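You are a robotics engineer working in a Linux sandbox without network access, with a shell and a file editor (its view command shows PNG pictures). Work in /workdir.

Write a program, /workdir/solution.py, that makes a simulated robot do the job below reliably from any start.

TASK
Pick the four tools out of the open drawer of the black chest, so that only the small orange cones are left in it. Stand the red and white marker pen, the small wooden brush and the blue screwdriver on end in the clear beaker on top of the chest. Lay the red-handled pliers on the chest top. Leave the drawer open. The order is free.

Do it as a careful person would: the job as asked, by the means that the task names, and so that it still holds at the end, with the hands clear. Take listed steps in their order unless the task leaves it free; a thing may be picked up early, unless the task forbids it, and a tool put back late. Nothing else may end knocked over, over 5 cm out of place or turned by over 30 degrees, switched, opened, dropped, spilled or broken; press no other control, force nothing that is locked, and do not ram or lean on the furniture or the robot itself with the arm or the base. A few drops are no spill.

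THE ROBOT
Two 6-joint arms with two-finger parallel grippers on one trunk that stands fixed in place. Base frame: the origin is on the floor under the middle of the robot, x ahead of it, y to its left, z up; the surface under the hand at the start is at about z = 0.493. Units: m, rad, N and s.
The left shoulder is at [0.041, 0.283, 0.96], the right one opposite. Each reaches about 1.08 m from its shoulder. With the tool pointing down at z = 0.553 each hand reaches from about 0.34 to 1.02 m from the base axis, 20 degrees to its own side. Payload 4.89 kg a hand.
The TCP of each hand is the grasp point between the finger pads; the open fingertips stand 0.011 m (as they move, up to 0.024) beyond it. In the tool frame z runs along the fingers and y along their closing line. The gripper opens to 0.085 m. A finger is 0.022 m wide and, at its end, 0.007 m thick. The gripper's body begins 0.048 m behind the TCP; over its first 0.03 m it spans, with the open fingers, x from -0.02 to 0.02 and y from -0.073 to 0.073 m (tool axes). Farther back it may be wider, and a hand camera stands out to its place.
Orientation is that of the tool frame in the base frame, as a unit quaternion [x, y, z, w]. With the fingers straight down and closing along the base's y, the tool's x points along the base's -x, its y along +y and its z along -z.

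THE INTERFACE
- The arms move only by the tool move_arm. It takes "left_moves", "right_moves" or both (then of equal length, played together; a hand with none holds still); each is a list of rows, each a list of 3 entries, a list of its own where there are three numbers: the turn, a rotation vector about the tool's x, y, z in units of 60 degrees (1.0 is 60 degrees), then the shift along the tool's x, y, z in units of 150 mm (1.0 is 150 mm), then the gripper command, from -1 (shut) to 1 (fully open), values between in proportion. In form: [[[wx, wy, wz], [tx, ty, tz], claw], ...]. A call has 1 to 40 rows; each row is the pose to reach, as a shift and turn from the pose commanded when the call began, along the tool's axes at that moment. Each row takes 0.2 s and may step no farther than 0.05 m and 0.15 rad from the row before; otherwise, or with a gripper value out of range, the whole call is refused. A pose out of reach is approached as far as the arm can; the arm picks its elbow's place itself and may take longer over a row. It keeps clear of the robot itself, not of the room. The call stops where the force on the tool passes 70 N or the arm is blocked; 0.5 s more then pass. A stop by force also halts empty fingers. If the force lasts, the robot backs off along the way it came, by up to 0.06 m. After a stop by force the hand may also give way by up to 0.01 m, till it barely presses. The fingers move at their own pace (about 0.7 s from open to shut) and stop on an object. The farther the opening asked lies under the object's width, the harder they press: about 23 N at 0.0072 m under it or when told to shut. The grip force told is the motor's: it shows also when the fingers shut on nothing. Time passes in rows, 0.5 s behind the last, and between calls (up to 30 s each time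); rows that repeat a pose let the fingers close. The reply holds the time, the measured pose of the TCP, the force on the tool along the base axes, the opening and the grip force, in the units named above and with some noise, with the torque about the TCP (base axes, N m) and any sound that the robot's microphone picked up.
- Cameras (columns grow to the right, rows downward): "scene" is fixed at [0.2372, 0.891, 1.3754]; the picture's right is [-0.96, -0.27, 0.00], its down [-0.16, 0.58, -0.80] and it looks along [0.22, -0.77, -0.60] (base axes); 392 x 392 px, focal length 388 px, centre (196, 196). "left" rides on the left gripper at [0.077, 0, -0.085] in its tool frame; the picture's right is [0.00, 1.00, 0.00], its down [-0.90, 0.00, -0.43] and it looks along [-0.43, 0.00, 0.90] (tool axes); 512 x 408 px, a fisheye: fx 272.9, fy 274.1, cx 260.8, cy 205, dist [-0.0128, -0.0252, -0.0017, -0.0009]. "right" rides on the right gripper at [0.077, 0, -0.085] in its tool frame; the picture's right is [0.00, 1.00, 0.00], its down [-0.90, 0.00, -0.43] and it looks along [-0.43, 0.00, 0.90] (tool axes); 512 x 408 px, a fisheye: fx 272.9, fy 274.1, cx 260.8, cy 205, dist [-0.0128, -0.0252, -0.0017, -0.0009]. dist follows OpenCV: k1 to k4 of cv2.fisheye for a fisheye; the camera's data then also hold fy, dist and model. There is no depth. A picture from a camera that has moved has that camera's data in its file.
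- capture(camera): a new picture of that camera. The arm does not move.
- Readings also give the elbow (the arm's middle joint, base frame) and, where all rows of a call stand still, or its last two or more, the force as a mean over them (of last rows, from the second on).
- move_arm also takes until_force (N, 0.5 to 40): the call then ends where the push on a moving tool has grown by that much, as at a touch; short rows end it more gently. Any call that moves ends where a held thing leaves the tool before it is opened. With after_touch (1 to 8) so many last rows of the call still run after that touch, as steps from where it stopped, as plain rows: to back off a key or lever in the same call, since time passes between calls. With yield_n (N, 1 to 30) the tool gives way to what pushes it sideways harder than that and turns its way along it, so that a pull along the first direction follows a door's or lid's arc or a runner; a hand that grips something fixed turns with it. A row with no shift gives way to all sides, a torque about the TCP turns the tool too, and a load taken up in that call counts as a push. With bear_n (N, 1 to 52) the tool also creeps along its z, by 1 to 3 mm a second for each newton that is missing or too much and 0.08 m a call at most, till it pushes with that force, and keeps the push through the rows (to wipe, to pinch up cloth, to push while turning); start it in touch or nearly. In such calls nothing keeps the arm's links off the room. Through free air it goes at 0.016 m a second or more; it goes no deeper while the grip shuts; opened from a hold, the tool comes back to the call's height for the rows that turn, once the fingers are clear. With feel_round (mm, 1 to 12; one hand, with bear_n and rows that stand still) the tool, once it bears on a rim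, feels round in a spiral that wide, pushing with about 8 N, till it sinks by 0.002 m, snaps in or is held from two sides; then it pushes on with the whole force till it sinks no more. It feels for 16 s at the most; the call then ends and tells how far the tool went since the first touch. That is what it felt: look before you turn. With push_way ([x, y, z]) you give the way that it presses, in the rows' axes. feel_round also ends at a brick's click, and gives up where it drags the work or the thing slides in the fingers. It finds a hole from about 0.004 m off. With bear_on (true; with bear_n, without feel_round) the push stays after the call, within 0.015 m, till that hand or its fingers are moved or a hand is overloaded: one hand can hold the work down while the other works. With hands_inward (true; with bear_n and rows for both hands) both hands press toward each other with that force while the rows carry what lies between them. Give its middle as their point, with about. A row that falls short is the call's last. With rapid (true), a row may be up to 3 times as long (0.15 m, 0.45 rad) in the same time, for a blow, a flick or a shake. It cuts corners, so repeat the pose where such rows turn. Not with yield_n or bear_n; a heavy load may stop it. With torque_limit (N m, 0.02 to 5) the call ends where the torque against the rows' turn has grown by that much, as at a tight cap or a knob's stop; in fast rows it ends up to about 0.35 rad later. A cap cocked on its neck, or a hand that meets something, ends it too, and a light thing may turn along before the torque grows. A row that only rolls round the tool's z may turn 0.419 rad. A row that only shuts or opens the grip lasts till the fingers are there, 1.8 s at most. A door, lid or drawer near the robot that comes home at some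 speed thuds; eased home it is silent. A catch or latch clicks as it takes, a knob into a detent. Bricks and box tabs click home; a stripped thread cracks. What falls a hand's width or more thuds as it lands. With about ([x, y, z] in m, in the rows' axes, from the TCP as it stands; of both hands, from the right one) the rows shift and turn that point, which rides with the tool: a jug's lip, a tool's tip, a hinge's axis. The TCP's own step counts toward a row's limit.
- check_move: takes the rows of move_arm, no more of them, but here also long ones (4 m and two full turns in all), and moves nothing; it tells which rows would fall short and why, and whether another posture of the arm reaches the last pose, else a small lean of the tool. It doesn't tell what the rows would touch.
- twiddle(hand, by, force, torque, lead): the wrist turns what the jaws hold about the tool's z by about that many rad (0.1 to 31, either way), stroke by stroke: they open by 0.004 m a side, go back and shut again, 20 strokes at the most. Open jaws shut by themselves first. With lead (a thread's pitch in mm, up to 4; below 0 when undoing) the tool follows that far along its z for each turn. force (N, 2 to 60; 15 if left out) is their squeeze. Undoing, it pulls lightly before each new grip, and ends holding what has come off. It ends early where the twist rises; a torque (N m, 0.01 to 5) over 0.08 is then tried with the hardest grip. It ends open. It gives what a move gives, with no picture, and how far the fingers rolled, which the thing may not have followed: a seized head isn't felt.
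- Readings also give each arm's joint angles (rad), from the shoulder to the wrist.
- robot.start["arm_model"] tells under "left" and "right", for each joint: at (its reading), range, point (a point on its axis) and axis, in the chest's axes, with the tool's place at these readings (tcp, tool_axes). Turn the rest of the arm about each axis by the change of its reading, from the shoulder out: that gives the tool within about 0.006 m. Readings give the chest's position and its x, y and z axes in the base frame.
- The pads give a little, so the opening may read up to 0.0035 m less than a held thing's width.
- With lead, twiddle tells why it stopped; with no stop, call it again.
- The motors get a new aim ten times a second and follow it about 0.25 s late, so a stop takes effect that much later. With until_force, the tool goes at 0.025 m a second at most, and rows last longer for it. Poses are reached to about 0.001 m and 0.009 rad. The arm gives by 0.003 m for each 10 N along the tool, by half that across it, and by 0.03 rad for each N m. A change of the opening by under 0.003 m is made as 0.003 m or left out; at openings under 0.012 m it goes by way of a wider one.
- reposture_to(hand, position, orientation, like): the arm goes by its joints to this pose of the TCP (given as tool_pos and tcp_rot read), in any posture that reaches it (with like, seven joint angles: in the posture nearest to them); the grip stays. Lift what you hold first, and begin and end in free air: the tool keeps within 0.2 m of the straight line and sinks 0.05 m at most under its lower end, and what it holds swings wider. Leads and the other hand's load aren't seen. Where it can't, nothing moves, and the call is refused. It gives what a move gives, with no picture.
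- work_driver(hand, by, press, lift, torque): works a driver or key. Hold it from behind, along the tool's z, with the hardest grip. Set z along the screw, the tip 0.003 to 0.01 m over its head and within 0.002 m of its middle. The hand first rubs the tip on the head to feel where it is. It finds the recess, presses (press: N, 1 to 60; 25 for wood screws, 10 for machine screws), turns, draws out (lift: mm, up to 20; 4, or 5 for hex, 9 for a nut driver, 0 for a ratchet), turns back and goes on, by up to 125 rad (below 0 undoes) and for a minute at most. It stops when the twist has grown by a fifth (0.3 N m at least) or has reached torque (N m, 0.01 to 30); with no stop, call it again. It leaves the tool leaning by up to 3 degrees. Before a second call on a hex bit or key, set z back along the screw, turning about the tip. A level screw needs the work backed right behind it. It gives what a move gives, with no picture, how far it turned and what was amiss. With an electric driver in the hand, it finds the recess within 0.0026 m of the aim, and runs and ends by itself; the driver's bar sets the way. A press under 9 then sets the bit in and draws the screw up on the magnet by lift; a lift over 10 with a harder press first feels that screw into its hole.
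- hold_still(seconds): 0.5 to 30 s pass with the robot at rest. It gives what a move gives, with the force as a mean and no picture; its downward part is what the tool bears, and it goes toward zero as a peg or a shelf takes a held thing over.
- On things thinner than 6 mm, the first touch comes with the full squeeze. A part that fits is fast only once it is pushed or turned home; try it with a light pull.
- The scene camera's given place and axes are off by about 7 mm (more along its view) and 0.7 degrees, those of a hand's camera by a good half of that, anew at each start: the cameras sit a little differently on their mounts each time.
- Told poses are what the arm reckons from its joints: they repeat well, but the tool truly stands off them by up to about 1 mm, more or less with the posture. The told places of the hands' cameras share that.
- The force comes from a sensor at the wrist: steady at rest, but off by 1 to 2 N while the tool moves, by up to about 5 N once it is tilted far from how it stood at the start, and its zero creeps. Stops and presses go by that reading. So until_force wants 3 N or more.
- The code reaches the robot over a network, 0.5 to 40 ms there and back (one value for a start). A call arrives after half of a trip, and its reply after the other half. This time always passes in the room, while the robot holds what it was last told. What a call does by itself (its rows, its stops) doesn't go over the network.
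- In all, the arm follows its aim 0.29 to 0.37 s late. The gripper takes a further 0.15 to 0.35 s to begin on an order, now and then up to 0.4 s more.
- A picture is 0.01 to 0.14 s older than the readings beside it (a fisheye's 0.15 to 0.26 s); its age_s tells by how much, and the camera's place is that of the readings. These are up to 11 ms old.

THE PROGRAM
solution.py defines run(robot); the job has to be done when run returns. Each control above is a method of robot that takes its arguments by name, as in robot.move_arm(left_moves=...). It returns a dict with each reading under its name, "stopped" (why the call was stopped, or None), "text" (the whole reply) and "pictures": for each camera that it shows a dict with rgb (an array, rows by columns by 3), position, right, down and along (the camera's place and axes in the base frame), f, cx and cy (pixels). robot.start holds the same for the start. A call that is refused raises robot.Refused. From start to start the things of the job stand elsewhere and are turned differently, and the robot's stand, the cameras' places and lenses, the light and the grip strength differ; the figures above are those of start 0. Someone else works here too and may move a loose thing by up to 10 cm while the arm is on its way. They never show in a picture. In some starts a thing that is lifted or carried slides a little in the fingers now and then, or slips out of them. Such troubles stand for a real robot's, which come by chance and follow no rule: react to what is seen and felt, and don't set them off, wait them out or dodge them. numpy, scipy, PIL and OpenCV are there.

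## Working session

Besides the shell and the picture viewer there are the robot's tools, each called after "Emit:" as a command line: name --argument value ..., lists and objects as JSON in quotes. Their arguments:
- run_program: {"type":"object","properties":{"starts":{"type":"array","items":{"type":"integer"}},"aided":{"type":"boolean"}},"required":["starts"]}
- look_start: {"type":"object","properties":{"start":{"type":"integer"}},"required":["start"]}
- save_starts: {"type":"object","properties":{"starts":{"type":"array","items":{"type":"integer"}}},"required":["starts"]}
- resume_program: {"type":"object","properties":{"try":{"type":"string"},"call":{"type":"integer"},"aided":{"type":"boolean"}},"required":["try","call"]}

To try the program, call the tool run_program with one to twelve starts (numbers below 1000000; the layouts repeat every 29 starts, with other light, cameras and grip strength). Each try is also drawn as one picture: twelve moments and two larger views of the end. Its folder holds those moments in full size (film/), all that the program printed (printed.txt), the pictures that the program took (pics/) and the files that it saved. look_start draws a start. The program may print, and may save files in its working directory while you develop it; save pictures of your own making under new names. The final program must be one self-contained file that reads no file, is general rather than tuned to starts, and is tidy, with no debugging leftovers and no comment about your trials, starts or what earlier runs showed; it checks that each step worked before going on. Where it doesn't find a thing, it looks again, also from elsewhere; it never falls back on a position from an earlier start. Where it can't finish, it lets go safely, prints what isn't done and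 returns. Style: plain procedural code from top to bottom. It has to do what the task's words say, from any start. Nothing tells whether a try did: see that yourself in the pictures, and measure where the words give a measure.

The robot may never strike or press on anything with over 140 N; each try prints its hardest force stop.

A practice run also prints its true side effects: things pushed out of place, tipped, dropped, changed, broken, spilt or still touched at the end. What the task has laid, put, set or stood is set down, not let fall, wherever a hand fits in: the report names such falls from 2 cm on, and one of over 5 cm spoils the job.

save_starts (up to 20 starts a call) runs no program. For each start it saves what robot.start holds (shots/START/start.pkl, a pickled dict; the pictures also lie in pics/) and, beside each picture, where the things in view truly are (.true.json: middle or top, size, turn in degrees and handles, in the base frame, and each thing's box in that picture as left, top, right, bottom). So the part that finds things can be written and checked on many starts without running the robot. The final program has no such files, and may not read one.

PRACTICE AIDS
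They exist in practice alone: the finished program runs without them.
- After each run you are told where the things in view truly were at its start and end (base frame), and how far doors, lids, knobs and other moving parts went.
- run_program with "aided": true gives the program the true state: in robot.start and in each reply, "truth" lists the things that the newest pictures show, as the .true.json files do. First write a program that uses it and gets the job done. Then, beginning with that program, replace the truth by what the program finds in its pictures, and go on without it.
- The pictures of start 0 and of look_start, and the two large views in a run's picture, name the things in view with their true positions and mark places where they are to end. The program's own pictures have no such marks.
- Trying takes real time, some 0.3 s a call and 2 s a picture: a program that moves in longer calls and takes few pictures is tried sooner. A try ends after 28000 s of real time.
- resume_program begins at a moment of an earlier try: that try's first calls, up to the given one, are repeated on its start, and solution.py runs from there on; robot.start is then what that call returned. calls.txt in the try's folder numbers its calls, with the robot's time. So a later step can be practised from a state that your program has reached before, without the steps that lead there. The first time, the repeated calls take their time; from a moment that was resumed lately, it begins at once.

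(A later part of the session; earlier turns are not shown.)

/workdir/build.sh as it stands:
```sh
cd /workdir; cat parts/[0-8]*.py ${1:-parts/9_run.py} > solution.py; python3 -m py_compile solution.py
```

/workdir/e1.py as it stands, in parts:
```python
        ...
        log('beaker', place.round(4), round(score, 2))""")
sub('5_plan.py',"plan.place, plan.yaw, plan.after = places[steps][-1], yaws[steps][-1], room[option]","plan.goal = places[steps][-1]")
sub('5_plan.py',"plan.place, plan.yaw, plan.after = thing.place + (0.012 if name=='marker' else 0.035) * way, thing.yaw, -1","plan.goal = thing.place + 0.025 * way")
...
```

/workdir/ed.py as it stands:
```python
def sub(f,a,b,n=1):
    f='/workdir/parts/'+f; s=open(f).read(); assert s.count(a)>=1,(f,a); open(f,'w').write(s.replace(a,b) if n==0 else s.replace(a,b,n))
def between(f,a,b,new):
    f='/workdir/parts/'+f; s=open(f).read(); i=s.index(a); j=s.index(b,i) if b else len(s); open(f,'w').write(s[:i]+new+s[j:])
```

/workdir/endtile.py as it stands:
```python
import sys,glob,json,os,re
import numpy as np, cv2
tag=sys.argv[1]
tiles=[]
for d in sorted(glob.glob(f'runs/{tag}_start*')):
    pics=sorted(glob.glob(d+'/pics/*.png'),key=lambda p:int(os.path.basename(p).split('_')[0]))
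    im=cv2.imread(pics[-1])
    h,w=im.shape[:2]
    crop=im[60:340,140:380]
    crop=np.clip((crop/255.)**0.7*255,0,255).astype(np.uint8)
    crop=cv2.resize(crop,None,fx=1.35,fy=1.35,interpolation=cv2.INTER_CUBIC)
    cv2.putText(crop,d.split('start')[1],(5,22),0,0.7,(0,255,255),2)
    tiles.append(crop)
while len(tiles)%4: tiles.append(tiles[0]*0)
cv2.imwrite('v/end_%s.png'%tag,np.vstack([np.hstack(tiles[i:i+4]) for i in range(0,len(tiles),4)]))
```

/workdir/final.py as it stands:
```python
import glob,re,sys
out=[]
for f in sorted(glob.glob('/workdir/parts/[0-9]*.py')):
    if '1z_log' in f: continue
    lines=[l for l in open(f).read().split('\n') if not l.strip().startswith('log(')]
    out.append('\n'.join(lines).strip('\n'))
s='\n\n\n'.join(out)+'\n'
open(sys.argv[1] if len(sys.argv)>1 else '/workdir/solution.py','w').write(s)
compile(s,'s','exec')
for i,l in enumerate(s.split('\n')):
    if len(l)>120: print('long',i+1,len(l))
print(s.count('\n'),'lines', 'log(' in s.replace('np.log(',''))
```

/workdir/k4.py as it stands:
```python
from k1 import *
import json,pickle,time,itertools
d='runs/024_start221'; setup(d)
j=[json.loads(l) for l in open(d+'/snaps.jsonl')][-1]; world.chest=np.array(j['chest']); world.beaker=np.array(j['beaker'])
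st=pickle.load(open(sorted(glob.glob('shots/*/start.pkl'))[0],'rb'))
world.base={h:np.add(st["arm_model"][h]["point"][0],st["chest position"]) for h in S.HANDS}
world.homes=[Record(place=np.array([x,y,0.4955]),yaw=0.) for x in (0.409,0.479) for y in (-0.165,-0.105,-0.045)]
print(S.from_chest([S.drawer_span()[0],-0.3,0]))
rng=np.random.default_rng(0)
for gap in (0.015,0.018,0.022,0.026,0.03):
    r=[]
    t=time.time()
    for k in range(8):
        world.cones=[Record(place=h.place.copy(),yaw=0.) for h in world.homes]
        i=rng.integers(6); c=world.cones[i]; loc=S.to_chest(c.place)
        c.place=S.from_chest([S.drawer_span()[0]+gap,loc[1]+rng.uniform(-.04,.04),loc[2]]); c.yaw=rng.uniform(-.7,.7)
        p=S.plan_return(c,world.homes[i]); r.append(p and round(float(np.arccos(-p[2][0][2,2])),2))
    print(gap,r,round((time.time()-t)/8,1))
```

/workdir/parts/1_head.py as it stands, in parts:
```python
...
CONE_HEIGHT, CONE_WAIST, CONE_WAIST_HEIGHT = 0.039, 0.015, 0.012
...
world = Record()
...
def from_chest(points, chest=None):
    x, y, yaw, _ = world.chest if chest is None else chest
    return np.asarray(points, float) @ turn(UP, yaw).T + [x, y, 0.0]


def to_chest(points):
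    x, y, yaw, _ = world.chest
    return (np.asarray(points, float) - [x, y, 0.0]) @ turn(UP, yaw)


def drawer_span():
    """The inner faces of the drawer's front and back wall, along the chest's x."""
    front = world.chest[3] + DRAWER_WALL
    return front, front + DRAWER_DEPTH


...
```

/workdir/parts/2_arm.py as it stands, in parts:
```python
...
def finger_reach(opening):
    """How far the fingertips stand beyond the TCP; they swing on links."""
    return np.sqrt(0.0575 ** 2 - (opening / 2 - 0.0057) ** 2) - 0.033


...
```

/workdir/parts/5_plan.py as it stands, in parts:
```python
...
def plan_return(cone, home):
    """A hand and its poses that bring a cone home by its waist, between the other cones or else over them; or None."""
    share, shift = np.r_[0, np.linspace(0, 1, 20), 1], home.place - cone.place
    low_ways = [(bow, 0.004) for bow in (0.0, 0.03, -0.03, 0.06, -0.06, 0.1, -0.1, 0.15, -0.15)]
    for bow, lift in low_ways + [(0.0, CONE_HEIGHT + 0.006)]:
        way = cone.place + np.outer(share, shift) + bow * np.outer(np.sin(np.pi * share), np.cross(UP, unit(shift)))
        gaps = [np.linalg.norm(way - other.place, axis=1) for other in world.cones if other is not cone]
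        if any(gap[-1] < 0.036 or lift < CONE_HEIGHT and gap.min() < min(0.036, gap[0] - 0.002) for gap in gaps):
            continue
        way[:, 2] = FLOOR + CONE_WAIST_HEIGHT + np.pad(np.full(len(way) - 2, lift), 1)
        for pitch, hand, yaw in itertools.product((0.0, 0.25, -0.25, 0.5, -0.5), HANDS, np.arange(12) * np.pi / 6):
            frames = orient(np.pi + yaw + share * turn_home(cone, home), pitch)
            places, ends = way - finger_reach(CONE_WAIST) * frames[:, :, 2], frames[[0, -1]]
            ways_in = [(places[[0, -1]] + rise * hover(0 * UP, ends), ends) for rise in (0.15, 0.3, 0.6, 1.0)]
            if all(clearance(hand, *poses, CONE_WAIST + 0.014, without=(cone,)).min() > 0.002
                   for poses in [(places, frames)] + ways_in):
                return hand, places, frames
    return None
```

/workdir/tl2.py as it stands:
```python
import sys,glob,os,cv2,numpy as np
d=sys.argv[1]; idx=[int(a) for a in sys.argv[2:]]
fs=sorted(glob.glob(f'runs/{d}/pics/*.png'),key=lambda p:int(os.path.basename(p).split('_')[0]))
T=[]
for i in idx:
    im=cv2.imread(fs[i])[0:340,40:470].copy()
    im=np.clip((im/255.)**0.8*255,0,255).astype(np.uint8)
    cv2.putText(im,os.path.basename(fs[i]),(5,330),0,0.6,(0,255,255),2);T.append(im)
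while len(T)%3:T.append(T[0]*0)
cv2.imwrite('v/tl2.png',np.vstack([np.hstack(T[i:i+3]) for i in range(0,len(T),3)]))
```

```bash
cd /workdir && python3 - <<'EOF'
from ed import *
sub('5_plan.py','yaw + share * turn_home','yaw + share ** 3 * turn_home')
sub('5_plan.py','way - finger_reach(CONE_WAIST) * frames[:, :, 2], frames','way - frames @ (0.008 * pitch, 0.0, finger_reach(CONE_WAIST)), frames')
sub('5_plan.py','without=(cone,)).min() > 0.002','without=(cone,)).min() > 0.001')
EOF
./build.sh parts/x_cone.py; python3 k4.py
```

```text
[ 0.33412762 -0.14303218  0.        ]
0.015 [0.25, 0.5, 0.25, 0.25, 0.25, 0.25, 0.25, 0.25] 1.0
0.018 [0.25, 0.25, 0.25, 0.25, 0.25, 0.25, 0.25, 0.25] 0.6
0.022 [0.25, None, 0.25, 0.25, 0.25, None, 0.25, 0.25] 1.5
0.026 [0.25, 0.25, 0.25, 0.25, 0.25, 0.25, 0.25, 0.25] 0.5
0.03 [0.25, 0.25, 0.25, 0.25, 0.25, 0.25, 0.25, 0.25] 0.5
```

```bash
cd /workdir && cat >> k4.py <<'EOF'
print('---')
for k in range(60):
    world.cones=[Record(place=h.place.copy(),yaw=0.) for h in world.homes]
    i=rng.integers(6); c=world.cones[i]; loc=S.to_chest(c.place); gap=rng.uniform(0.015,0.04)
    c.place=S.from_chest([S.drawer_span()[0]+gap,loc[1]+rng.uniform(-.06,.06),loc[2]]); c.yaw=rng.uniform(-.78,.78)
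    if not S.plan_return(c,world.homes[i]): print(round(gap,3),c.place.round(3),world.homes[i].place.round(3),round(c.yaw,2))
EOF
python3 k4.py | sed -n '/---/,$p'
```

```text
---
```

Emit:
run_program --starts '[221,209,215]' --aided true

```text
start 221: the program ran to its end; ended at 236 s after 72 calls; force stops 0; side effects: none; picture: runs/025_start221/film.png
truly, at the start (base frame, m): precision screwdriver middle [0.418, -0.285, 0.5], turned -90.0 degrees; lab beaker middle [0.888, -0.295, 0.867], turned 58.0 degrees; dusting brush middle [0.409, 0.252, 0.498], turned -126.0 degrees; marker pen middle [0.411, 0.08, 0.502], turned -56.0 degrees; pliers middle [0.594, 0.119, 0.501], turned 60.0 degrees; black chest top top [0.855, 0.155, 0.82], turned -90.0 degrees
truly, at the end (base frame, m): precision screwdriver middle [0.418, -0.285, 0.5], turned -90.0 degrees; lab beaker middle [0.888, -0.295, 0.867], turned 58.0 degrees; dusting brush middle [0.409, 0.252, 0.498], turned -126.0 degrees; marker pen middle [0.411, 0.08, 0.502], turned -56.0 degrees; pliers middle [0.594, 0.119, 0.501], turned 60.0 degrees; black chest top top [0.855, 0.155, 0.82], turned -90.0 degrees
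truly, parts that move: top black chest drawer slides from 0 (shut) to 343 (open) mm: 0 at the start, 0 to 0 on the way, 0 at the end; second black chest drawer slides from 0 (shut) to 343 (open) mm: 340 at the start, 340 to 340 on the way, 340 at the end; screwdriver swivel top turns from 0 (shut) to 360 (open) degrees: 0 at the start, 0 to 0 on the way, 0 at the end
move [ 0.478 -0.165] [ 0.355 -0.167]
not done: the pliers
not done: the marker
not done: the brush
not done: the screwdriver

start 209: the program ran to its end; ended at 241 s after 80 calls; force stops 0; side effects: none; picture: runs/025_start209/film.png
truly, at the start (base frame, m): precision screwdriver middle [0.618, -0.185, 0.5], turned -90.0 degrees; lab beaker middle [0.984, 0.069, 0.867], turned 117.0 degrees; dusting brush middle [0.84, 0.055, 0.498], turned 88.0 degrees; marker pen middle [0.606, 0.17, 0.502], turned -8.0 degrees; pliers middle [0.823, -0.127, 0.501], turned -76.0 degrees; black chest top top [1.055, 0.255, 0.82], turned -90.0 degrees
truly, at the end (base frame, m): precision screwdriver middle [0.618, -0.185, 0.5], turned -90.0 degrees; dusting brush middle [0.84, 0.055, 0.498], turned 88.0 degrees; marker pen middle [0.606, 0.17, 0.502], turned -8.0 degrees; pliers middle [0.823, -0.127, 0.501], turned -76.0 degrees
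truly, parts that move: top black chest drawer slides from 0 (shut) to 343 (open) mm: 0 at the start, 0 to 0 on the way, 0 at the end; second black chest drawer slides from 0 (shut) to 343 (open) mm: 340 at the start, 340 to 340.1 on the way, 340.1 at the end; screwdriver swivel top turns from 0 (shut) to 360 (open) degrees: 0 at the start, 0 to 0 on the way, -0 at the end
move [ 0.68  -0.065] [ 0.551 -0.058]
not done: the pliers
not done: the marker
not done: the brush
not done: the screwdriver

start 215: the program ran to its end; ended at 222 s after 71 calls; force stops 0; side effects: none; picture: runs/025_start215/film.png
truly, at the start (base frame, m): precision screwdriver middle [0.418, -0.185, 0.5], turned -90.0 degrees; lab beaker middle [0.915, -0.105, 0.867], turned 164.0 degrees; dusting brush middle [0.608, 0.293, 0.498], turned 33.0 degrees; marker pen middle [0.401, 0.236, 0.502], turned -155.0 degrees; pliers middle [0.57, -0.226, 0.501], turned -50.0 degrees; black chest top top [0.855, 0.255, 0.82], turned -90.0 degrees; dish cloth middle [0.866, -0.672, 1.101], its own corners [[0.7, -0.524, 1.101], [0.719, -0.826, 1.102], [1.022, -0.813, 1.101], [1.003, -0.511, 1.103]], 100% lying open
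truly, at the end (base frame, m): precision screwdriver middle [0.418, -0.185, 0.5], turned -90.0 degrees; lab beaker middle [0.915, -0.105, 0.867], turned 164.0 degrees; dusting brush middle [0.608, 0.293, 0.498], turned 33.0 degrees; marker pen middle [0.401, 0.236, 0.502], turned -155.0 degrees; pliers middle [0.57, -0.226, 0.501], turned -50.0 degrees; black chest top top [0.855, 0.255, 0.82], turned -90.0 degrees
truly, parts that move: top black chest drawer slides from 0 (shut) to 343 (open) mm: 0 at the start, 0 to 0 on the way, 0 at the end; second black chest drawer slides from 0 (shut) to 343 (open) mm: 340 at the start, 340 to 340 on the way, 340 at the end; screwdriver swivel top turns from 0 (shut) to 360 (open) degrees: 0 at the start, 0 to 0 on the way, 0 at the end
move [ 0.478 -0.005] [0.351 0.002]
not done: the pliers
not done: the marker
not done: the brush
not done: the screwdriver
```

```bash
cd /workdir && python3 final.py && python3 lint.py solution.py; diff solution_v020.py solution.py | grep -c '^[<>]'; diff solution_v020.py solution.py | grep '^>' | cut -c3- | head -120
```

```text
1713 lines True
unused function run
99
Last, it puts back any cone that a falling tool has knocked away.
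from scipy.optimize import least_squares, linear_sum_assignment, minimize
CONE_HEIGHT, CONE_WAIST, CONE_WAIST_HEIGHT = 0.039, 0.015, 0.012
PLIERS_PIVOT, PLIERS_SPREAD = 0.049, 0.24
        if not any(cone is other for other in without):
            rows += [(*cone.place[:2], 0.021, FLOOR + 0.005), (*cone.place[:2], 0.012, FLOOR + CONE_HEIGHT)]
    if one.name == other.name == "cone":
        return np.linalg.norm(one.place - other.place) < 0.025
        for thing in world.cones + world.homes + [thing for thing in world.lying.values() if thing.surface == FLOOR]:
def find_cones():
    """Look for the cones afresh, first from right over where they stood, until all are seen."""
    world.cones = []
    for target, distance in search_views(np.mean([home.place for home in world.homes], 0)):
        picture = len(world.cones) < len(world.homes) and target[2] < OPENING_TOP and look_at(target, distance)
        if picture:
            view = contrast_view(picture, FLOOR)
            for cone in [fine_match("cone", view, guess) for guess in rough_matches("cone", view, 8)]:
                known = world.cones + list(world.lying.values())
                if cone.score > 0.68 and cone.seen > 0.99 and not any(overlap(cone, other) for other in known):
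                    world.cones.append(cone)


def stray_cones():
    """The cones that are out of place or turned, each with its home. One that stands just as a cone did is that one."""
    pairs, shape = list(itertools.product(world.cones, world.homes)), (len(world.cones), len(world.homes))
    apart = np.reshape([np.linalg.norm(cone.place - home.place) for cone, home in pairs], shape)
    turned = np.reshape([abs(turn_home(cone, home)) for cone, home in pairs], shape)
    matches = zip(*linear_sum_assignment(apart ** 2 + ((apart > 0.008) | (turned > 0.15))))
    return [(world.cones[i], world.homes[j]) for i, j in matches if apart[i, j] > 0.02 or turned[i, j] > 0.42]


def turn_home(cone, home):
    """The least turn that sets a cone's square foot as it first stood."""
    return (home.yaw - cone.yaw + np.pi / 4) % (np.pi / 2) - np.pi / 4


def plan_return(cone, home):
    """A hand and its poses that bring a cone home by its waist, between the other cones or else over them; or None."""
    share, shift = np.r_[0, np.linspace(0, 1, 20), 1], home.place - cone.place
    low_ways = [(bow, 0.004) for bow in (0.0, 0.03, -0.03, 0.06, -0.06, 0.1, -0.1, 0.15, -0.15)]
    for bow, lift in low_ways + [(0.0, CONE_HEIGHT + 0.006)]:
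        way = cone.place + np.outer(share, shift) + bow * np.outer(np.sin(np.pi * share), np.cross(UP, unit(shift)))
        gaps = [np.linalg.norm(way - other.place, axis=1) for other in world.cones if other is not cone]
        if any(gap[-1] < 0.036 or lift < CONE_HEIGHT and gap.min() < min(0.036, gap[0] - 0.002) for gap in gaps):
            continue
        way[:, 2] = FLOOR + CONE_WAIST_HEIGHT + np.pad(np.full(len(way) - 2, lift), 1)
        for pitch, hand, yaw in itertools.product((0.0, 0.25, -0.25, 0.5, -0.5), HANDS, np.arange(12) * np.pi / 6):
            frames = orient(np.pi + yaw + share ** 3 * turn_home(cone, home), pitch)
            places, ends = way - frames @ (0.008 * pitch, 0.0, finger_reach(CONE_WAIST)), frames[[0, -1]]
            ways_in = [(places[[0, -1]] + rise * hover(0 * UP, ends), ends) for rise in (0.15, 0.3, 0.6, 1.0)]
            if all(clearance(hand, *poses, CONE_WAIST + 0.014, without=(cone,)).min() > 0.001
                   for poses in [(places, frames)] + ways_in):
                return hand, places, frames
    return None


def put_back(hand, places, frames):
    """Pinch a cone, lead it along its way, and set it down. The next look checks the result."""
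    bring(hand, hover(places[0], frames[0]), frames[0], CONE_WAIST + 0.014)
    if not slide(hand, places[0], frames[0], 0.004, until_force=4):
        set_opening(hand, 0.0)
        if opening_of(hand) > 0.5 * CONE_WAIST:
            follow(hand, places[1:-1], frames[1:-1], until_force=6)
            slide(hand, pose_of(hand)[0] * [1, 1, 0] + places[-1] * UP, step=0.002, until_force=4)
        set_opening(hand, CONE_WAIST + 0.014)
    back_off(hand)


    world.homes = [Record(place=cone.place.copy(), yaw=cone.yaw) for cone in world.cones]
def tidy_cone():
    """Check the cones, and put one that has been knocked away back where it stood."""
    find_cones()
    strays = stray_cones()
    plan = next(filter(None, itertools.starmap(plan_return, strays)), None)
    if plan:
        put_back(*plan)
    elif strays or len(world.cones) < len(world.homes):
        world.tries["cones"] += 5
        raise Trouble("a cone cannot be seen or cannot be reached")
    else:
        world.done.add("cones")


    world.cones, world.homes, world.beaker, world.done = [], [], None, set()
    world.tries = dict.fromkeys(TOOLS + ("cones",), 0)
    try_steps(let_go)
    while world.calibrated and "cones" not in world.done and world.tries["cones"] < 12:
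        world.tries["cones"] += 1
        try_steps(tidy_cone)
    try_steps(park_both)
    for name in world.tries:
```

Emit:
run_program --starts '[225,226,227,228,231,232,234,236,240,243,253,259]' --aided false

```text
start 225: the program ran to its end; ended at 600 s after 208 calls; force stops 0; side effects: none; picture: runs/026_start225/film.png
truly, at the start (base frame, m): precision screwdriver middle [0.618, -0.185, 0.5], turned -90.0 degrees; lab beaker middle [1.0, -0.282, 0.867], turned -165.0 degrees; dusting brush middle [0.715, 0.235, 0.498], turned 175.0 degrees; marker pen middle [0.602, 0.158, 0.502], turned 158.0 degrees; pliers middle [0.819, 0.034, 0.501], turned 121.0 degrees; black chest top top [1.055, 0.255, 0.82], turned -90.0 degrees
truly, at the end (base frame, m): precision screwdriver middle [0.979, -0.27, 0.896], turned -126.0 degrees; lab beaker middle [1.0, -0.282, 0.867], turned -165.0 degrees; dusting brush middle [0.99, -0.301, 0.889], turned -127.0 degrees; marker pen middle [1.017, -0.275, 0.891], turned -170.0 degrees; pliers middle [0.938, 0.034, 0.828], turned 121.0 degrees; black chest top top [1.055, 0.255, 0.82], turned -90.0 degrees
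truly, parts that move: top black chest drawer slides from 0 (shut) to 343 (open) mm: 0 at the start, 0 to 0 on the way, 0 at the end; second black chest drawer slides from 0 (shut) to 343 (open) mm: 340 at the start, 340 to 340 on the way, 340 at the end; screwdriver swivel top turns from 0 (shut) to 360 (open) degrees: 0 at the start, 0 to 0 on the way, 0 at the end; third black chest drawer slides from 0 (shut) to 343 (open) mm: 0 at the start, 0 to 0 on the way, 0 at the end

start 226: the program ran to its end; ended at 934 s after 309 calls; force stops 0; side effects: none; picture: runs/026_start226/film.png
truly, at the start (base frame, m): precision screwdriver middle [0.618, -0.235, 0.5], turned -90.0 degrees; lab beaker middle [0.911, -0.347, 0.867], turned -140.0 degrees; dusting brush middle [0.744, 0.109, 0.498], turned 110.0 degrees; marker pen middle [0.602, 0.115, 0.502], turned 91.0 degrees; pliers middle [0.786, -0.126, 0.501], turned 90.0 degrees; black chest top top [1.055, 0.205, 0.82], turned -90.0 degrees
truly, at the end (base frame, m): precision screwdriver middle [0.888, -0.354, 0.897], turned -159.0 degrees; lab beaker middle [0.911, -0.347, 0.867], turned -140.0 degrees; dusting brush middle [0.927, -0.361, 0.889], turned -40.0 degrees; marker pen middle [0.919, -0.33, 0.891], turned -121.0 degrees; pliers middle [0.957, -0.108, 0.828], turned 166.0 degrees; black chest top top [1.055, 0.205, 0.82], turned -90.0 degrees
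truly, parts that move: screwdriver swivel top turns from 0 (shut) to 360 (open) degrees: 0 at the start, -1.6 to 0 on the way, -1.6 at the end; top black chest drawer slides from 0 (shut) to 343 (open) mm: 0 at the start, 0 to 0 on the way, 0 at the end; second black chest drawer slides from 0 (shut) to 343 (open) mm: 340 at the start, 339.9 to 340 on the way, 339.9 at the end; third black chest drawer slides from 0 (shut) to 343 (open) mm: 0 at the start, 0 to 0 on the way, 0 at the end
the pliers slipped out of the fingers
the pliers slipped out of the fingers
the screwdriver slipped out of the fingers
the left hand stopped on its way: stopped in row 6 (left hand): the held thing left the tool; the commanded pose is now the measured one
the screwdriver slipped out of the fingers

start 227: the program ran to its end; ended at 692 s after 227 calls; force stops 0; side effects: none; picture: runs/026_start227/film.png
truly, at the start (base frame, m): precision screwdriver middle [0.668, -0.135, 0.5], turned -90.0 degrees; lab beaker middle [0.939, -0.234, 0.867], turned -142.0 degrees; dusting brush middle [0.856, 0.189, 0.498], turned 154.0 degrees; marker pen middle [0.644, 0.236, 0.502], turned -53.0 degrees; pliers middle [0.857, -0.125, 0.501], turned 96.0 degrees; black chest top top [1.105, 0.305, 0.82], turned -90.0 degrees
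truly, at the end (base frame, m): precision screwdriver middle [0.929, -0.214, 0.897], turned -127.0 degrees; lab beaker middle [0.939, -0.234, 0.867], turned -142.0 degrees; dusting brush middle [0.92, -0.245, 0.889], turned -140.0 degrees; marker pen middle [0.954, -0.222, 0.891], turned -140.0 degrees; pliers middle [0.987, 0.114, 0.828], turned 136.0 degrees; black chest top top [1.105, 0.305, 0.82], turned -90.0 degrees
truly, parts that move: screwdriver swivel top turns from 0 (shut) to 360 (open) degrees: 0 at the start, 0 to 0 on the way, 0 at the end; top black chest drawer slides from 0 (shut) to 343 (open) mm: 0 at the start, 0 to 0 on the way, 0 at the end; second black chest drawer slides from 0 (shut) to 343 (open) mm: 340 at the start, 340 to 340.1 on the way, 340.1 at the end; third black chest drawer slides from 0 (shut) to 343 (open) mm: 0 at the start, 0 to 0 on the way, 0 at the end
the marker slipped out of the fingers
the left hand stopped on its way: stopped in row 9 (left hand): the held thing left the tool; the commanded pose is now the measured one

start 228: the program ran to its end; ended at 768 s after 259 calls; force stops 0; side effects: none; picture: runs/026_start228/film.png
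truly, at the start (base frame, m): precision screwdriver middle [0.619, -0.185, 0.5], turned -90.0 degrees; lab beaker middle [0.889, -0.293, 0.867], turned -10.0 degrees; dusting brush middle [0.573, 0.322, 0.498], turned -89.0 degrees; marker pen middle [0.604, 0.181, 0.502], turned 19.0 degrees; pliers middle [0.81, 0.114, 0.501], turned 130.0 degrees; black chest top top [1.055, 0.255, 0.82], turned -90.0 degrees
truly, at the end (base frame, m): precision screwdriver middle [0.867, -0.296, 0.896], turned -140.0 degrees; lab beaker middle [0.889, -0.293, 0.867], turned -10.0 degrees; dusting brush middle [0.898, -0.313, 0.889], turned -75.0 degrees; marker pen middle [0.897, -0.276, 0.891], turned -116.0 degrees; pliers middle [0.943, 0.301, 0.828], turned -60.0 degrees; black chest top top [1.055, 0.255, 0.82], turned -90.0 degrees
truly, parts that move: screwdriver swivel top turns from 0 (shut) to 360 (open) degrees: 0 at the start, 0 to 0 on the way, -0 at the end; top black chest drawer slides from 0 (shut) to 343 (open) mm: 0 at the start, 0 to 0 on the way, -0 at the end; second black chest drawer slides from 0 (shut) to 343 (open) mm: 340 at the start, 339.6 to 340 on the way, 339.9 at the end; third black chest drawer slides from 0 (shut) to 343 (open) mm: 0 at the start, 0 to 0 on the way, 0 at the end
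the fingers missed the pliers
the left hand stopped on its way: stopped in row 30 (left hand): the held thing left the tool; the commanded pose is now the measured one
the left hand stopped on its way: stopped in row 1 (left hand): the held thing left the tool; the commanded pose is now the measured one

start 231: the program ran to its end; ended at 602 s after 200 calls; force stops 0; side effects: none; picture: runs/026_start231/film.png
truly, at the start (base frame, m): precision screwdriver middle [0.568, -0.185, 0.5], turned -90.0 degrees; lab beaker middle [0.855, -0.248, 0.867], turned 133.0 degrees; dusting brush middle [0.66, 0.322, 0.498], turned 10.0 degrees; marker pen middle [0.523, 0.224, 0.502], turned 61.0 degrees; pliers middle [0.739, 0.096, 0.501], turned 112.0 degrees; black chest top top [1.005, 0.255, 0.82], turned -90.0 degrees
truly, at the end (base frame, m): precision screwdriver middle [0.831, -0.252, 0.896], turned -77.0 degrees; lab beaker middle [0.855, -0.248, 0.867], turned 133.0 degrees; dusting brush middle [0.868, -0.265, 0.889], turned -58.0 degrees; marker pen middle [0.859, -0.229, 0.891], turned -107.0 degrees; pliers middle [0.871, 0.098, 0.828], turned 105.0 degrees; black chest top top [1.005, 0.255, 0.82], turned -90.0 degrees
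truly, parts that move: screwdriver swivel top turns from 0 (shut) to 360 (open) degrees: 0 at the start, 0 to 0 on the way, -0 at the end; top black chest drawer slides from 0 (shut) to 343 (open) mm: 0 at the start, 0 to 0 on the way, 0 at the end; second black chest drawer slides from 0 (shut) to 343 (open) mm: 340 at the start, 340 to 340 on the way, 340 at the end; third black chest drawer slides from 0 (shut) to 343 (open) mm: 0 at the start, 0 to 0 on the way, 0 at the end

start 232: the program ran to its end; ended at 589 s after 202 calls; force stops 0; side effects: none; picture: runs/026_start232/film.png
truly, at the start (base frame, m): precision screwdriver middle [0.418, -0.185, 0.5], turned -90.0 degrees; lab beaker middle [0.818, -0.336, 0.867], turned -98.0 degrees; dusting brush middle [0.51, 0.355, 0.498], turned 50.0 degrees; marker pen middle [0.4, 0.177, 0.502], turned -102.0 degrees; pliers middle [0.599, 0.071, 0.501], turned -36.0 degrees; black chest top top [0.855, 0.255, 0.82], turned -90.0 degrees
truly, at the end (base frame, m): precision screwdriver middle [0.822, -0.312, 0.896], turned -145.0 degrees; lab beaker middle [0.819, -0.336, 0.867], turned -98.0 degrees; dusting brush middle [0.8, -0.33, 0.889], turned 83.0 degrees; marker pen middle [0.831, -0.349, 0.891], turned 129.0 degrees; pliers middle [0.725, 0.089, 0.828], turned -59.0 degrees; black chest top top [0.855, 0.255, 0.82], turned -90.0 degrees
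truly, parts that move: screwdriver swivel top turns from 0 (shut) to 360 (open) degrees: 0 at the start, 0 to 0 on the way, -0 at the end; top black chest drawer slides from 0 (shut) to 343 (open) mm: 0 at the start, 0 to 0 on the way, 0 at the end; second black chest drawer slides from 0 (shut) to 343 (open) mm: 340 at the start, 340 to 340 on the way, 340 at the end; third black chest drawer slides from 0 (shut) to 343 (open) mm: 0 at the start, 0 to 0 on the way, 0 at the end

start 234: the program ran to its end; ended at 584 s after 198 calls; force stops 0; side effects: none; picture: runs/026_start234/film.png
truly, at the start (base frame, m): precision screwdriver middle [0.618, -0.185, 0.5], turned -90.0 degrees; lab beaker middle [1.059, -0.23, 0.867], turned 82.0 degrees; dusting brush middle [0.674, 0.365, 0.498], turned -120.0 degrees; marker pen middle [0.612, 0.159, 0.502], turned 156.0 degrees; pliers middle [0.758, 0.065, 0.501], turned 96.0 degrees; black chest top top [1.055, 0.255, 0.82], turned -90.0 degrees
truly, at the end (base frame, m): precision screwdriver middle [1.036, -0.223, 0.897], turned -109.0 degrees; lab beaker middle [1.059, -0.23, 0.867], turned 82.0 degrees; dusting brush middle [1.056, -0.252, 0.889], turned -102.0 degrees; marker pen middle [1.073, -0.216, 0.891], turned -143.0 degrees; pliers middle [0.92, 0.058, 0.828], turned 90.0 degrees; black chest top top [1.055, 0.255, 0.82], turned -90.0 degrees
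truly, parts that move: top black chest drawer slides from 0 (shut) to 343 (open) mm: 0 at the start, 0 to 0 on the way, 0 at the end; second black chest drawer slides from 0 (shut) to 343 (open) mm: 340 at the start, 340 to 340 on the way, 340 at the end; screwdriver swivel top turns from 0 (shut) to 360 (open) degrees: 0 at the start, 0 to 0 on the way, 0 at the end; third black chest drawer slides from 0 (shut) to 343 (open) mm: 0 at the start, 0 to 0 on the way, 0 at the end
the fingers missed the brush

start 236: the program ran to its end; ended at 749 s after 245 calls; force stops 0; side effects: none; picture: runs/026_start236/film.png
truly, at the start (base frame, m): precision screwdriver middle [0.618, -0.185, 0.5], turned -90.0 degrees; lab beaker middle [0.925, -0.125, 0.867], turned 78.0 degrees; dusting brush middle [0.653, 0.278, 0.498], turned -98.0 degrees; marker pen middle [0.587, 0.172, 0.502], turned -66.0 degrees; pliers middle [0.799, -0.094, 0.501], turned -139.0 degrees; black chest top top [1.055, 0.255, 0.82], turned -90.0 degrees
truly, at the end (base frame, m): precision screwdriver middle [0.906, -0.135, 0.896], turned -114.0 degrees; lab beaker middle [0.925, -0.125, 0.867], turned 78.0 degrees; dusting brush middle [0.935, -0.141, 0.888], turned -96.0 degrees; marker pen middle [0.927, -0.104, 0.891], turned -103.0 degrees; pliers middle [0.926, 0.119, 0.828], turned -135.0 degrees; black chest top top [1.055, 0.255, 0.82], turned -90.0 degrees
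truly, parts that move: screwdriver swivel top turns from 0 (shut) to 360 (open) degrees: 0 at the start, 0 to 0 on the way, 0 at the end; top black chest drawer slides from 0 (shut) to 343 (open) mm: 0 at the start, 0 to 0 on the way, 0 at the end; second black chest drawer slides from 0 (shut) to 343 (open) mm: 340 at the start, 340 to 340 on the way, 340 at the end; third black chest drawer slides from 0 (shut) to 343 (open) mm: 0 at the start, 0 to 0 on the way, 0 at the end
the right hand stopped on its way: stopped in row 8 (right hand): the held thing left the tool; the commanded pose is now the measured one
the marker slipped out of the fingers
the marker slipped out of the fingers
the left hand stopped on its way: stopped in row 10 (left hand): the held thing left the tool; the commanded pose is now the measured one

start 240: the program ran to its end; ended at 1974 s after 630 calls; force stops 0; side effects: track cone tipped; track cone was pushed out of place; picture: runs/026_start240/film.png
truly, at the start (base frame, m): precision screwdriver middle [0.619, -0.235, 0.5], turned -90.0 degrees; lab beaker middle [0.884, -0.3, 0.867], turned 21.0 degrees; dusting brush middle [0.607, 0.285, 0.498], turned 154.0 degrees; marker pen middle [0.545, 0.113, 0.502], turned -90.0 degrees; pliers middle [0.774, 0.071, 0.501], turned -114.0 degrees; black chest top top [1.055, 0.205, 0.82], turned -90.0 degrees
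truly, at the end (base frame, m): precision screwdriver middle [0.903, -0.312, 0.895], turned -69.0 degrees; lab beaker middle [0.884, -0.3, 0.867], turned 21.0 degrees; dusting brush middle [0.894, -0.281, 0.889], turned 71.0 degrees; marker pen middle [0.578, 0.116, 0.501], turned -85.0 degrees; pliers middle [0.907, 0.189, 0.828], turned -105.0 degrees; black chest top top [1.055, 0.205, 0.82], turned -90.0 degrees
truly, parts that move: screwdriver swivel top turns from 0 (shut) to 360 (open) degrees: 0 at the start, 0 to 0.1 on the way, 0.1 at the end; top black chest drawer slides from 0 (shut) to 343 (open) mm: 0 at the start, 0 to 0 on the way, 0 at the end; second black chest drawer slides from 0 (shut) to 343 (open) mm: 340 at the start, 339.4 to 340 on the way, 339.4 at the end; third black chest drawer slides from 0 (shut) to 343 (open) mm: 0 at the start, 0 to 0 on the way, 0 at the end
the fingers missed the pliers
the left hand stopped on its way: stopped in row 4 (left hand): the held thing left the tool; the commanded pose is now the measured one
the marker is not to be seen
the marker is not to be seen
the marker is not to be seen
the marker is not to be seen
not done: the marker
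not done: the cones

start 243: the program ran to its end; ended at 637 s after 204 calls; force stops 0; side effects: none; picture: runs/026_start243/film.png
truly, at the start (base frame, m): precision screwdriver middle [0.619, -0.185, 0.5], turned -90.0 degrees; lab beaker middle [0.914, 0.107, 0.867], turned -92.0 degrees; dusting brush middle [0.807, 0.24, 0.498], turned 95.0 degrees; marker pen middle [0.61, 0.177, 0.502], turned -27.0 degrees; pliers middle [0.819, -0.111, 0.501], turned 128.0 degrees; black chest top top [1.055, 0.255, 0.82], turned -90.0 degrees
truly, at the end (base frame, m): precision screwdriver middle [0.893, 0.094, 0.896], turned -59.0 degrees; lab beaker middle [0.914, 0.107, 0.867], turned -92.0 degrees; dusting brush middle [0.93, 0.092, 0.889], turned -53.0 degrees; marker pen middle [0.914, 0.126, 0.891], turned -90.0 degrees; pliers middle [0.935, -0.115, 0.828], turned 135.0 degrees; black chest top top [1.055, 0.255, 0.82], turned -90.0 degrees
truly, parts that move: screwdriver swivel top turns from 0 (shut) to 360 (open) degrees: 0 at the start, 0 to 0 on the way, 0 at the end; top black chest drawer slides from 0 (shut) to 343 (open) mm: 0 at the start, 0 to 0 on the way, 0 at the end; second black chest drawer slides from 0 (shut) to 343 (open) mm: 340 at the start, 340 to 340 on the way, 340 at the end
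the pliers lies otherwise than planned

start 253: the program ran to its end; ended at 603 s after 202 calls; force stops 0; side effects: none; picture: runs/026_start253/film.png
truly, at the start (base frame, m): precision screwdriver middle [0.618, -0.135, 0.5], turned -90.0 degrees; lab beaker middle [0.954, -0.118, 0.867], turned 59.0 degrees; dusting brush middle [0.732, 0.355, 0.498], turned 66.0 degrees; marker pen middle [0.602, 0.18, 0.502], turned 15.0 degrees; pliers middle [0.786, -0.051, 0.501], turned -131.0 degrees; black chest top top [1.055, 0.305, 0.82], turned -90.0 degrees
truly, at the end (base frame, m): dusting brush middle [0.972, -0.135, 0.89], turned 29.0 degrees; pliers middle [0.928, 0.109, 0.828], turned -135.0 degrees; black chest top top [1.055, 0.305, 0.82], turned -90.0 degrees
truly, parts that move: screwdriver swivel top turns from 0 (shut) to 360 (open) degrees: 0 at the start, 0 to 0 on the way, -0 at the end; top black chest drawer slides from 0 (shut) to 343 (open) mm: 0 at the start, 0 to 0 on the way, 0 at the end; second black chest drawer slides from 0 (shut) to 343 (open) mm: 340 at the start, 339.9 to 340 on the way, 339.9 at the end; third black chest drawer slides from 0 (shut) to 343 (open) mm: 0 at the start, 0 to 0 on the way, 0 at the end; bottom black chest drawer slides from 0 (shut) to 343 (open) mm: 0 at the start, 0 to 0 on the way, 0 at the end

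start 259: the program ran to its end; ended at 682 s after 236 calls; force stops 0; side effects: none; picture: runs/026_start259/film.png
truly, at the start (base frame, m): precision screwdriver middle [0.569, -0.185, 0.5], turned -90.0 degrees; lab beaker middle [1.017, 0.006, 0.867], turned 161.0 degrees; dusting brush middle [0.705, 0.192, 0.498], turned -11.0 degrees; marker pen middle [0.524, 0.196, 0.502], turned -100.0 degrees; pliers middle [0.731, -0.127, 0.501], turned 8.0 degrees; black chest top top [1.005, 0.255, 0.82], turned -90.0 degrees
truly, at the end (base frame, m): precision screwdriver middle [0.988, 0.012, 0.897], turned -81.0 degrees; lab beaker middle [1.013, 0.003, 0.867], turned 164.0 degrees; dusting brush middle [1.001, 0.027, 0.89], turned -161.0 degrees; marker pen middle [0.998, -0.011, 0.891], turned 54.0 degrees; pliers middle [0.918, -0.194, 0.828], turned -16.0 degrees; black chest top top [1.005, 0.255, 0.82], turned -90.0 degrees
truly, parts that move: top black chest drawer slides from 0 (shut) to 343 (open) mm: 0 at the start, 0 to 0 on the way, 0 at the end; second black chest drawer slides from 0 (shut) to 343 (open) mm: 340 at the start, 340 to 340 on the way, 340 at the end; screwdriver swivel top turns from 0 (shut) to 360 (open) degrees: 0 at the start, -0.1 to 0 on the way, -0.1 at the end; third black chest drawer slides from 0 (shut) to 343 (open) mm: 0 at the start, 0 to 0 on the way, 0 at the end
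```

```bash
cd /workdir; ls runs/026_start240/pics/*.png | wc -l; ls runs/026_start240/pics/*.png | xargs -n1 basename | sort -n | sed -n 15,30p | tr '\n' ' '; python3 tl2.py 026_start240 18 19 20 21 22 23 24 25 26; sed -i 's/cv2.imread(pics\[-1\])/cv2.imread(pics[int(sys.argv[2]) if len(sys.argv)>2 else -1])/' endtile.py; python3 endtile.py 026 -2
```

```text
140
055_left.png 062_right.png 076_right.png 081_right.png 091_right.png 096_left.png 110_left.png 115_left.png 131_left.png 137_right.png 147_right.png 152_right.png 161_right.png 167_right.png 177_right.png 182_left.png 
```

View /workdir/v/tl2.png

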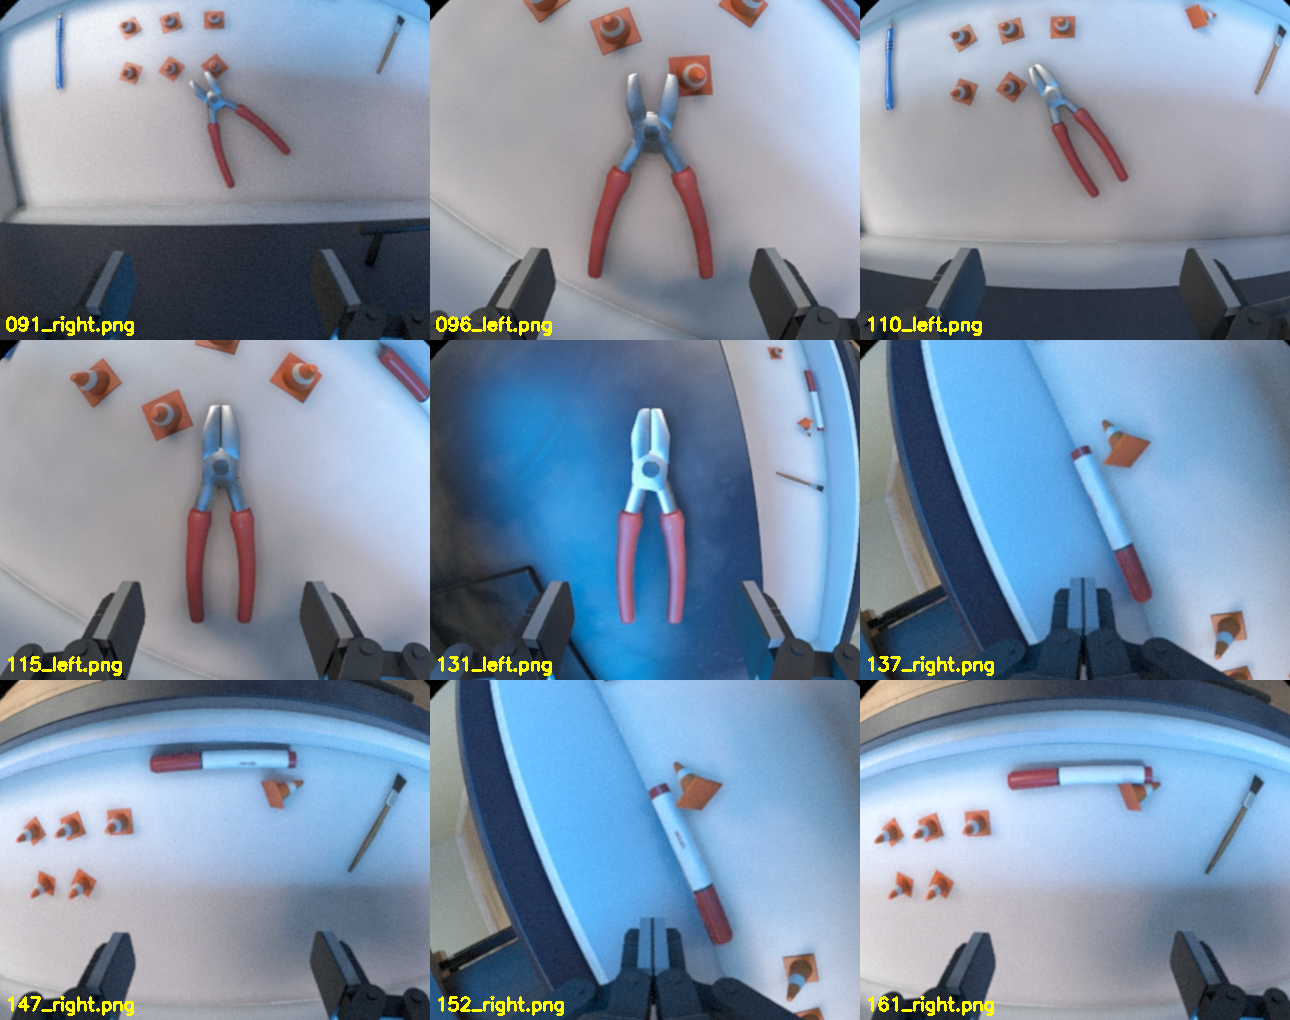

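View /workdir/v/end_026.png

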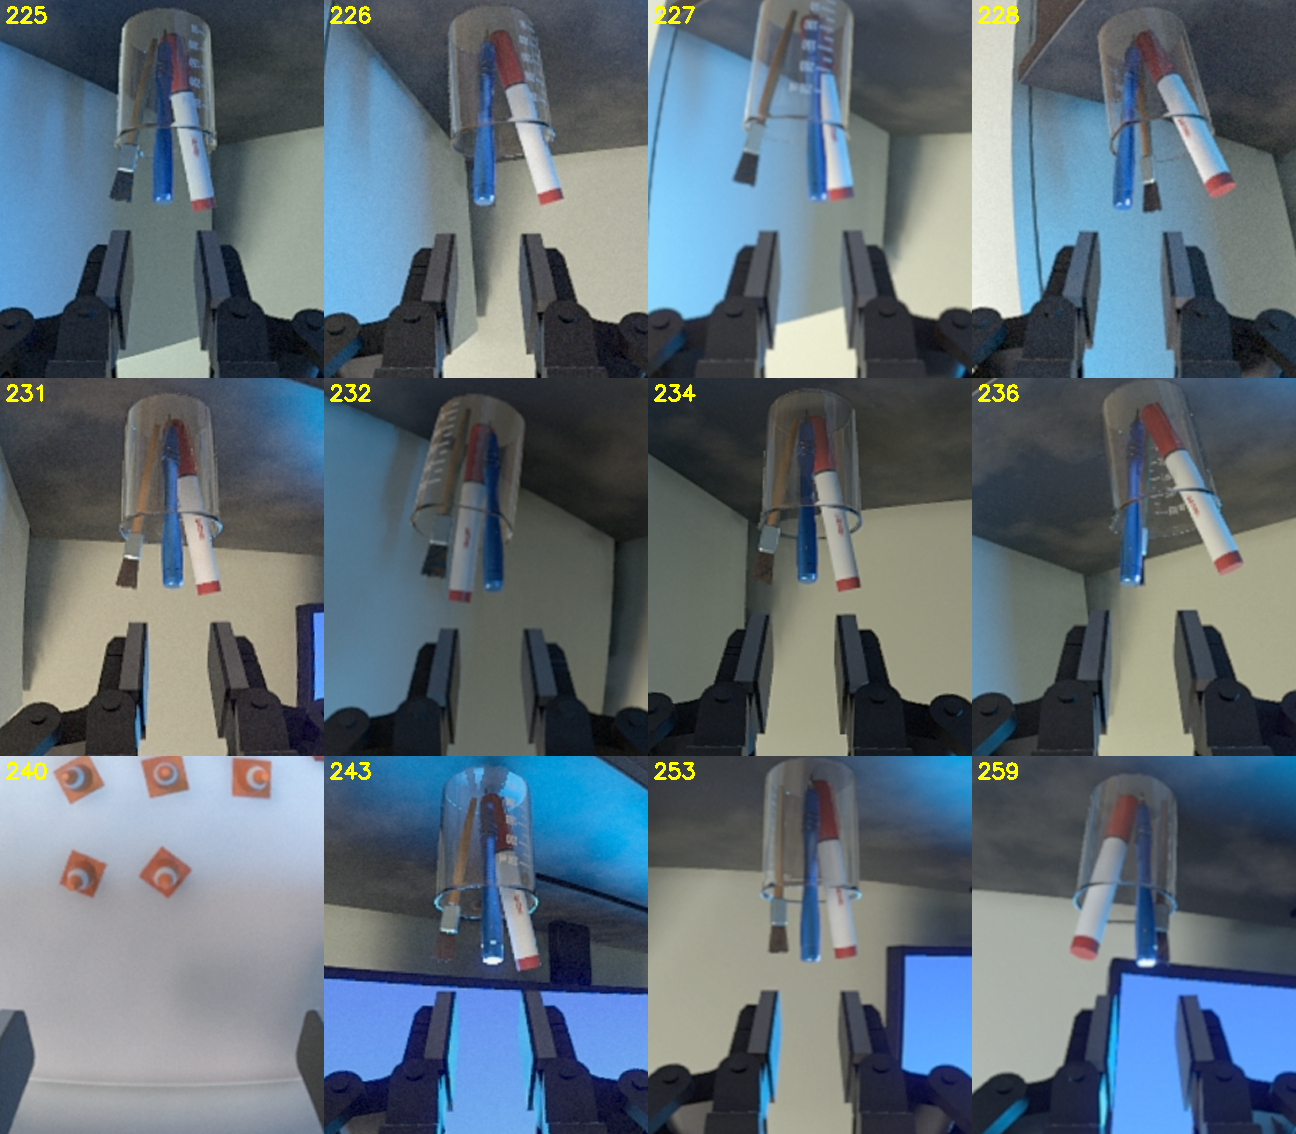

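```bash
cd /workdir && wc -l solution.py && python3 lint.py solution.py; md5sum solution.py; ls; ls parts; wc -l parts/*.py
```

```text
1713 solution.py
unused function run
f6854ffb2beb0cf420e4cdc36f5209c8  solution.py
__pycache__
a1.py
a2.py
a3.py
a4.py
a5.py
a6.py
aim.pkl
b1.py
b2.py
b3.py
b4.py
beak.pkl
beak2.pkl
build.sh
c1.py
c10.py
c2.py
c3.py
c4.py
c5.py
c6.py
c7.py
c8.py
c9.py
chest.pkl
conemove.py
draw.py
dump.py
e1.py
ed.py
endtile.py
final.py
g1.py
k1.py
k2.py
k3.py
k4.py
lg.sh
lib.py
lint.py
m1.py
m2.py
m3.py
m4.py
markers.pkl
mounts.pkl
off.py
parts
parts_bak1
parts_bak2
parts_bak3
parts_bak4
parts_bak5
pics
pics.py
r1.py
r2.py
r3.py
r4.py
runs
s1.py
shots
show.py
sol.py
solution.py
solution_v020.py
st1.py
st2.py
start0
stood.pkl
t1.py
t10.py
t11.py
t12.py
t13.py
t2.py
t3.py
t4.py
t5.out
t5.py
t6.out
t6.py
t7.py
t8.py
t9.py
tl.py
tl2.py
tl3.py
top.pkl
top1.py
top2.py
top3.py
top_R.pkl
v
v1.py
v2.py
v3.py
v4.py
v5.py
v6.py
1_head.py
1z_log.py
2_arm.py
3_see.py
3b_things.py
4_look.py
5_plan.py
6_act.py
9_run.py
x_collect.py
x_cone.py
x_drag.py
x_drop.py
x_resume.py
x_top.py
   150 parts/1_head.py
    21 parts/1z_log.py
   351 parts/2_arm.py
    89 parts/3_see.py
   290 parts/3b_things.py
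   224 parts/4_look.py
   314 parts/5_plan.py
   229 parts/6_act.py
    85 parts/9_run.py
    33 parts/x_collect.py
   101 parts/x_cone.py
    54 parts/x_drag.py
    65 parts/x_drop.py
    64 parts/x_resume.py
    94 parts/x_top.py
  2164 total
```

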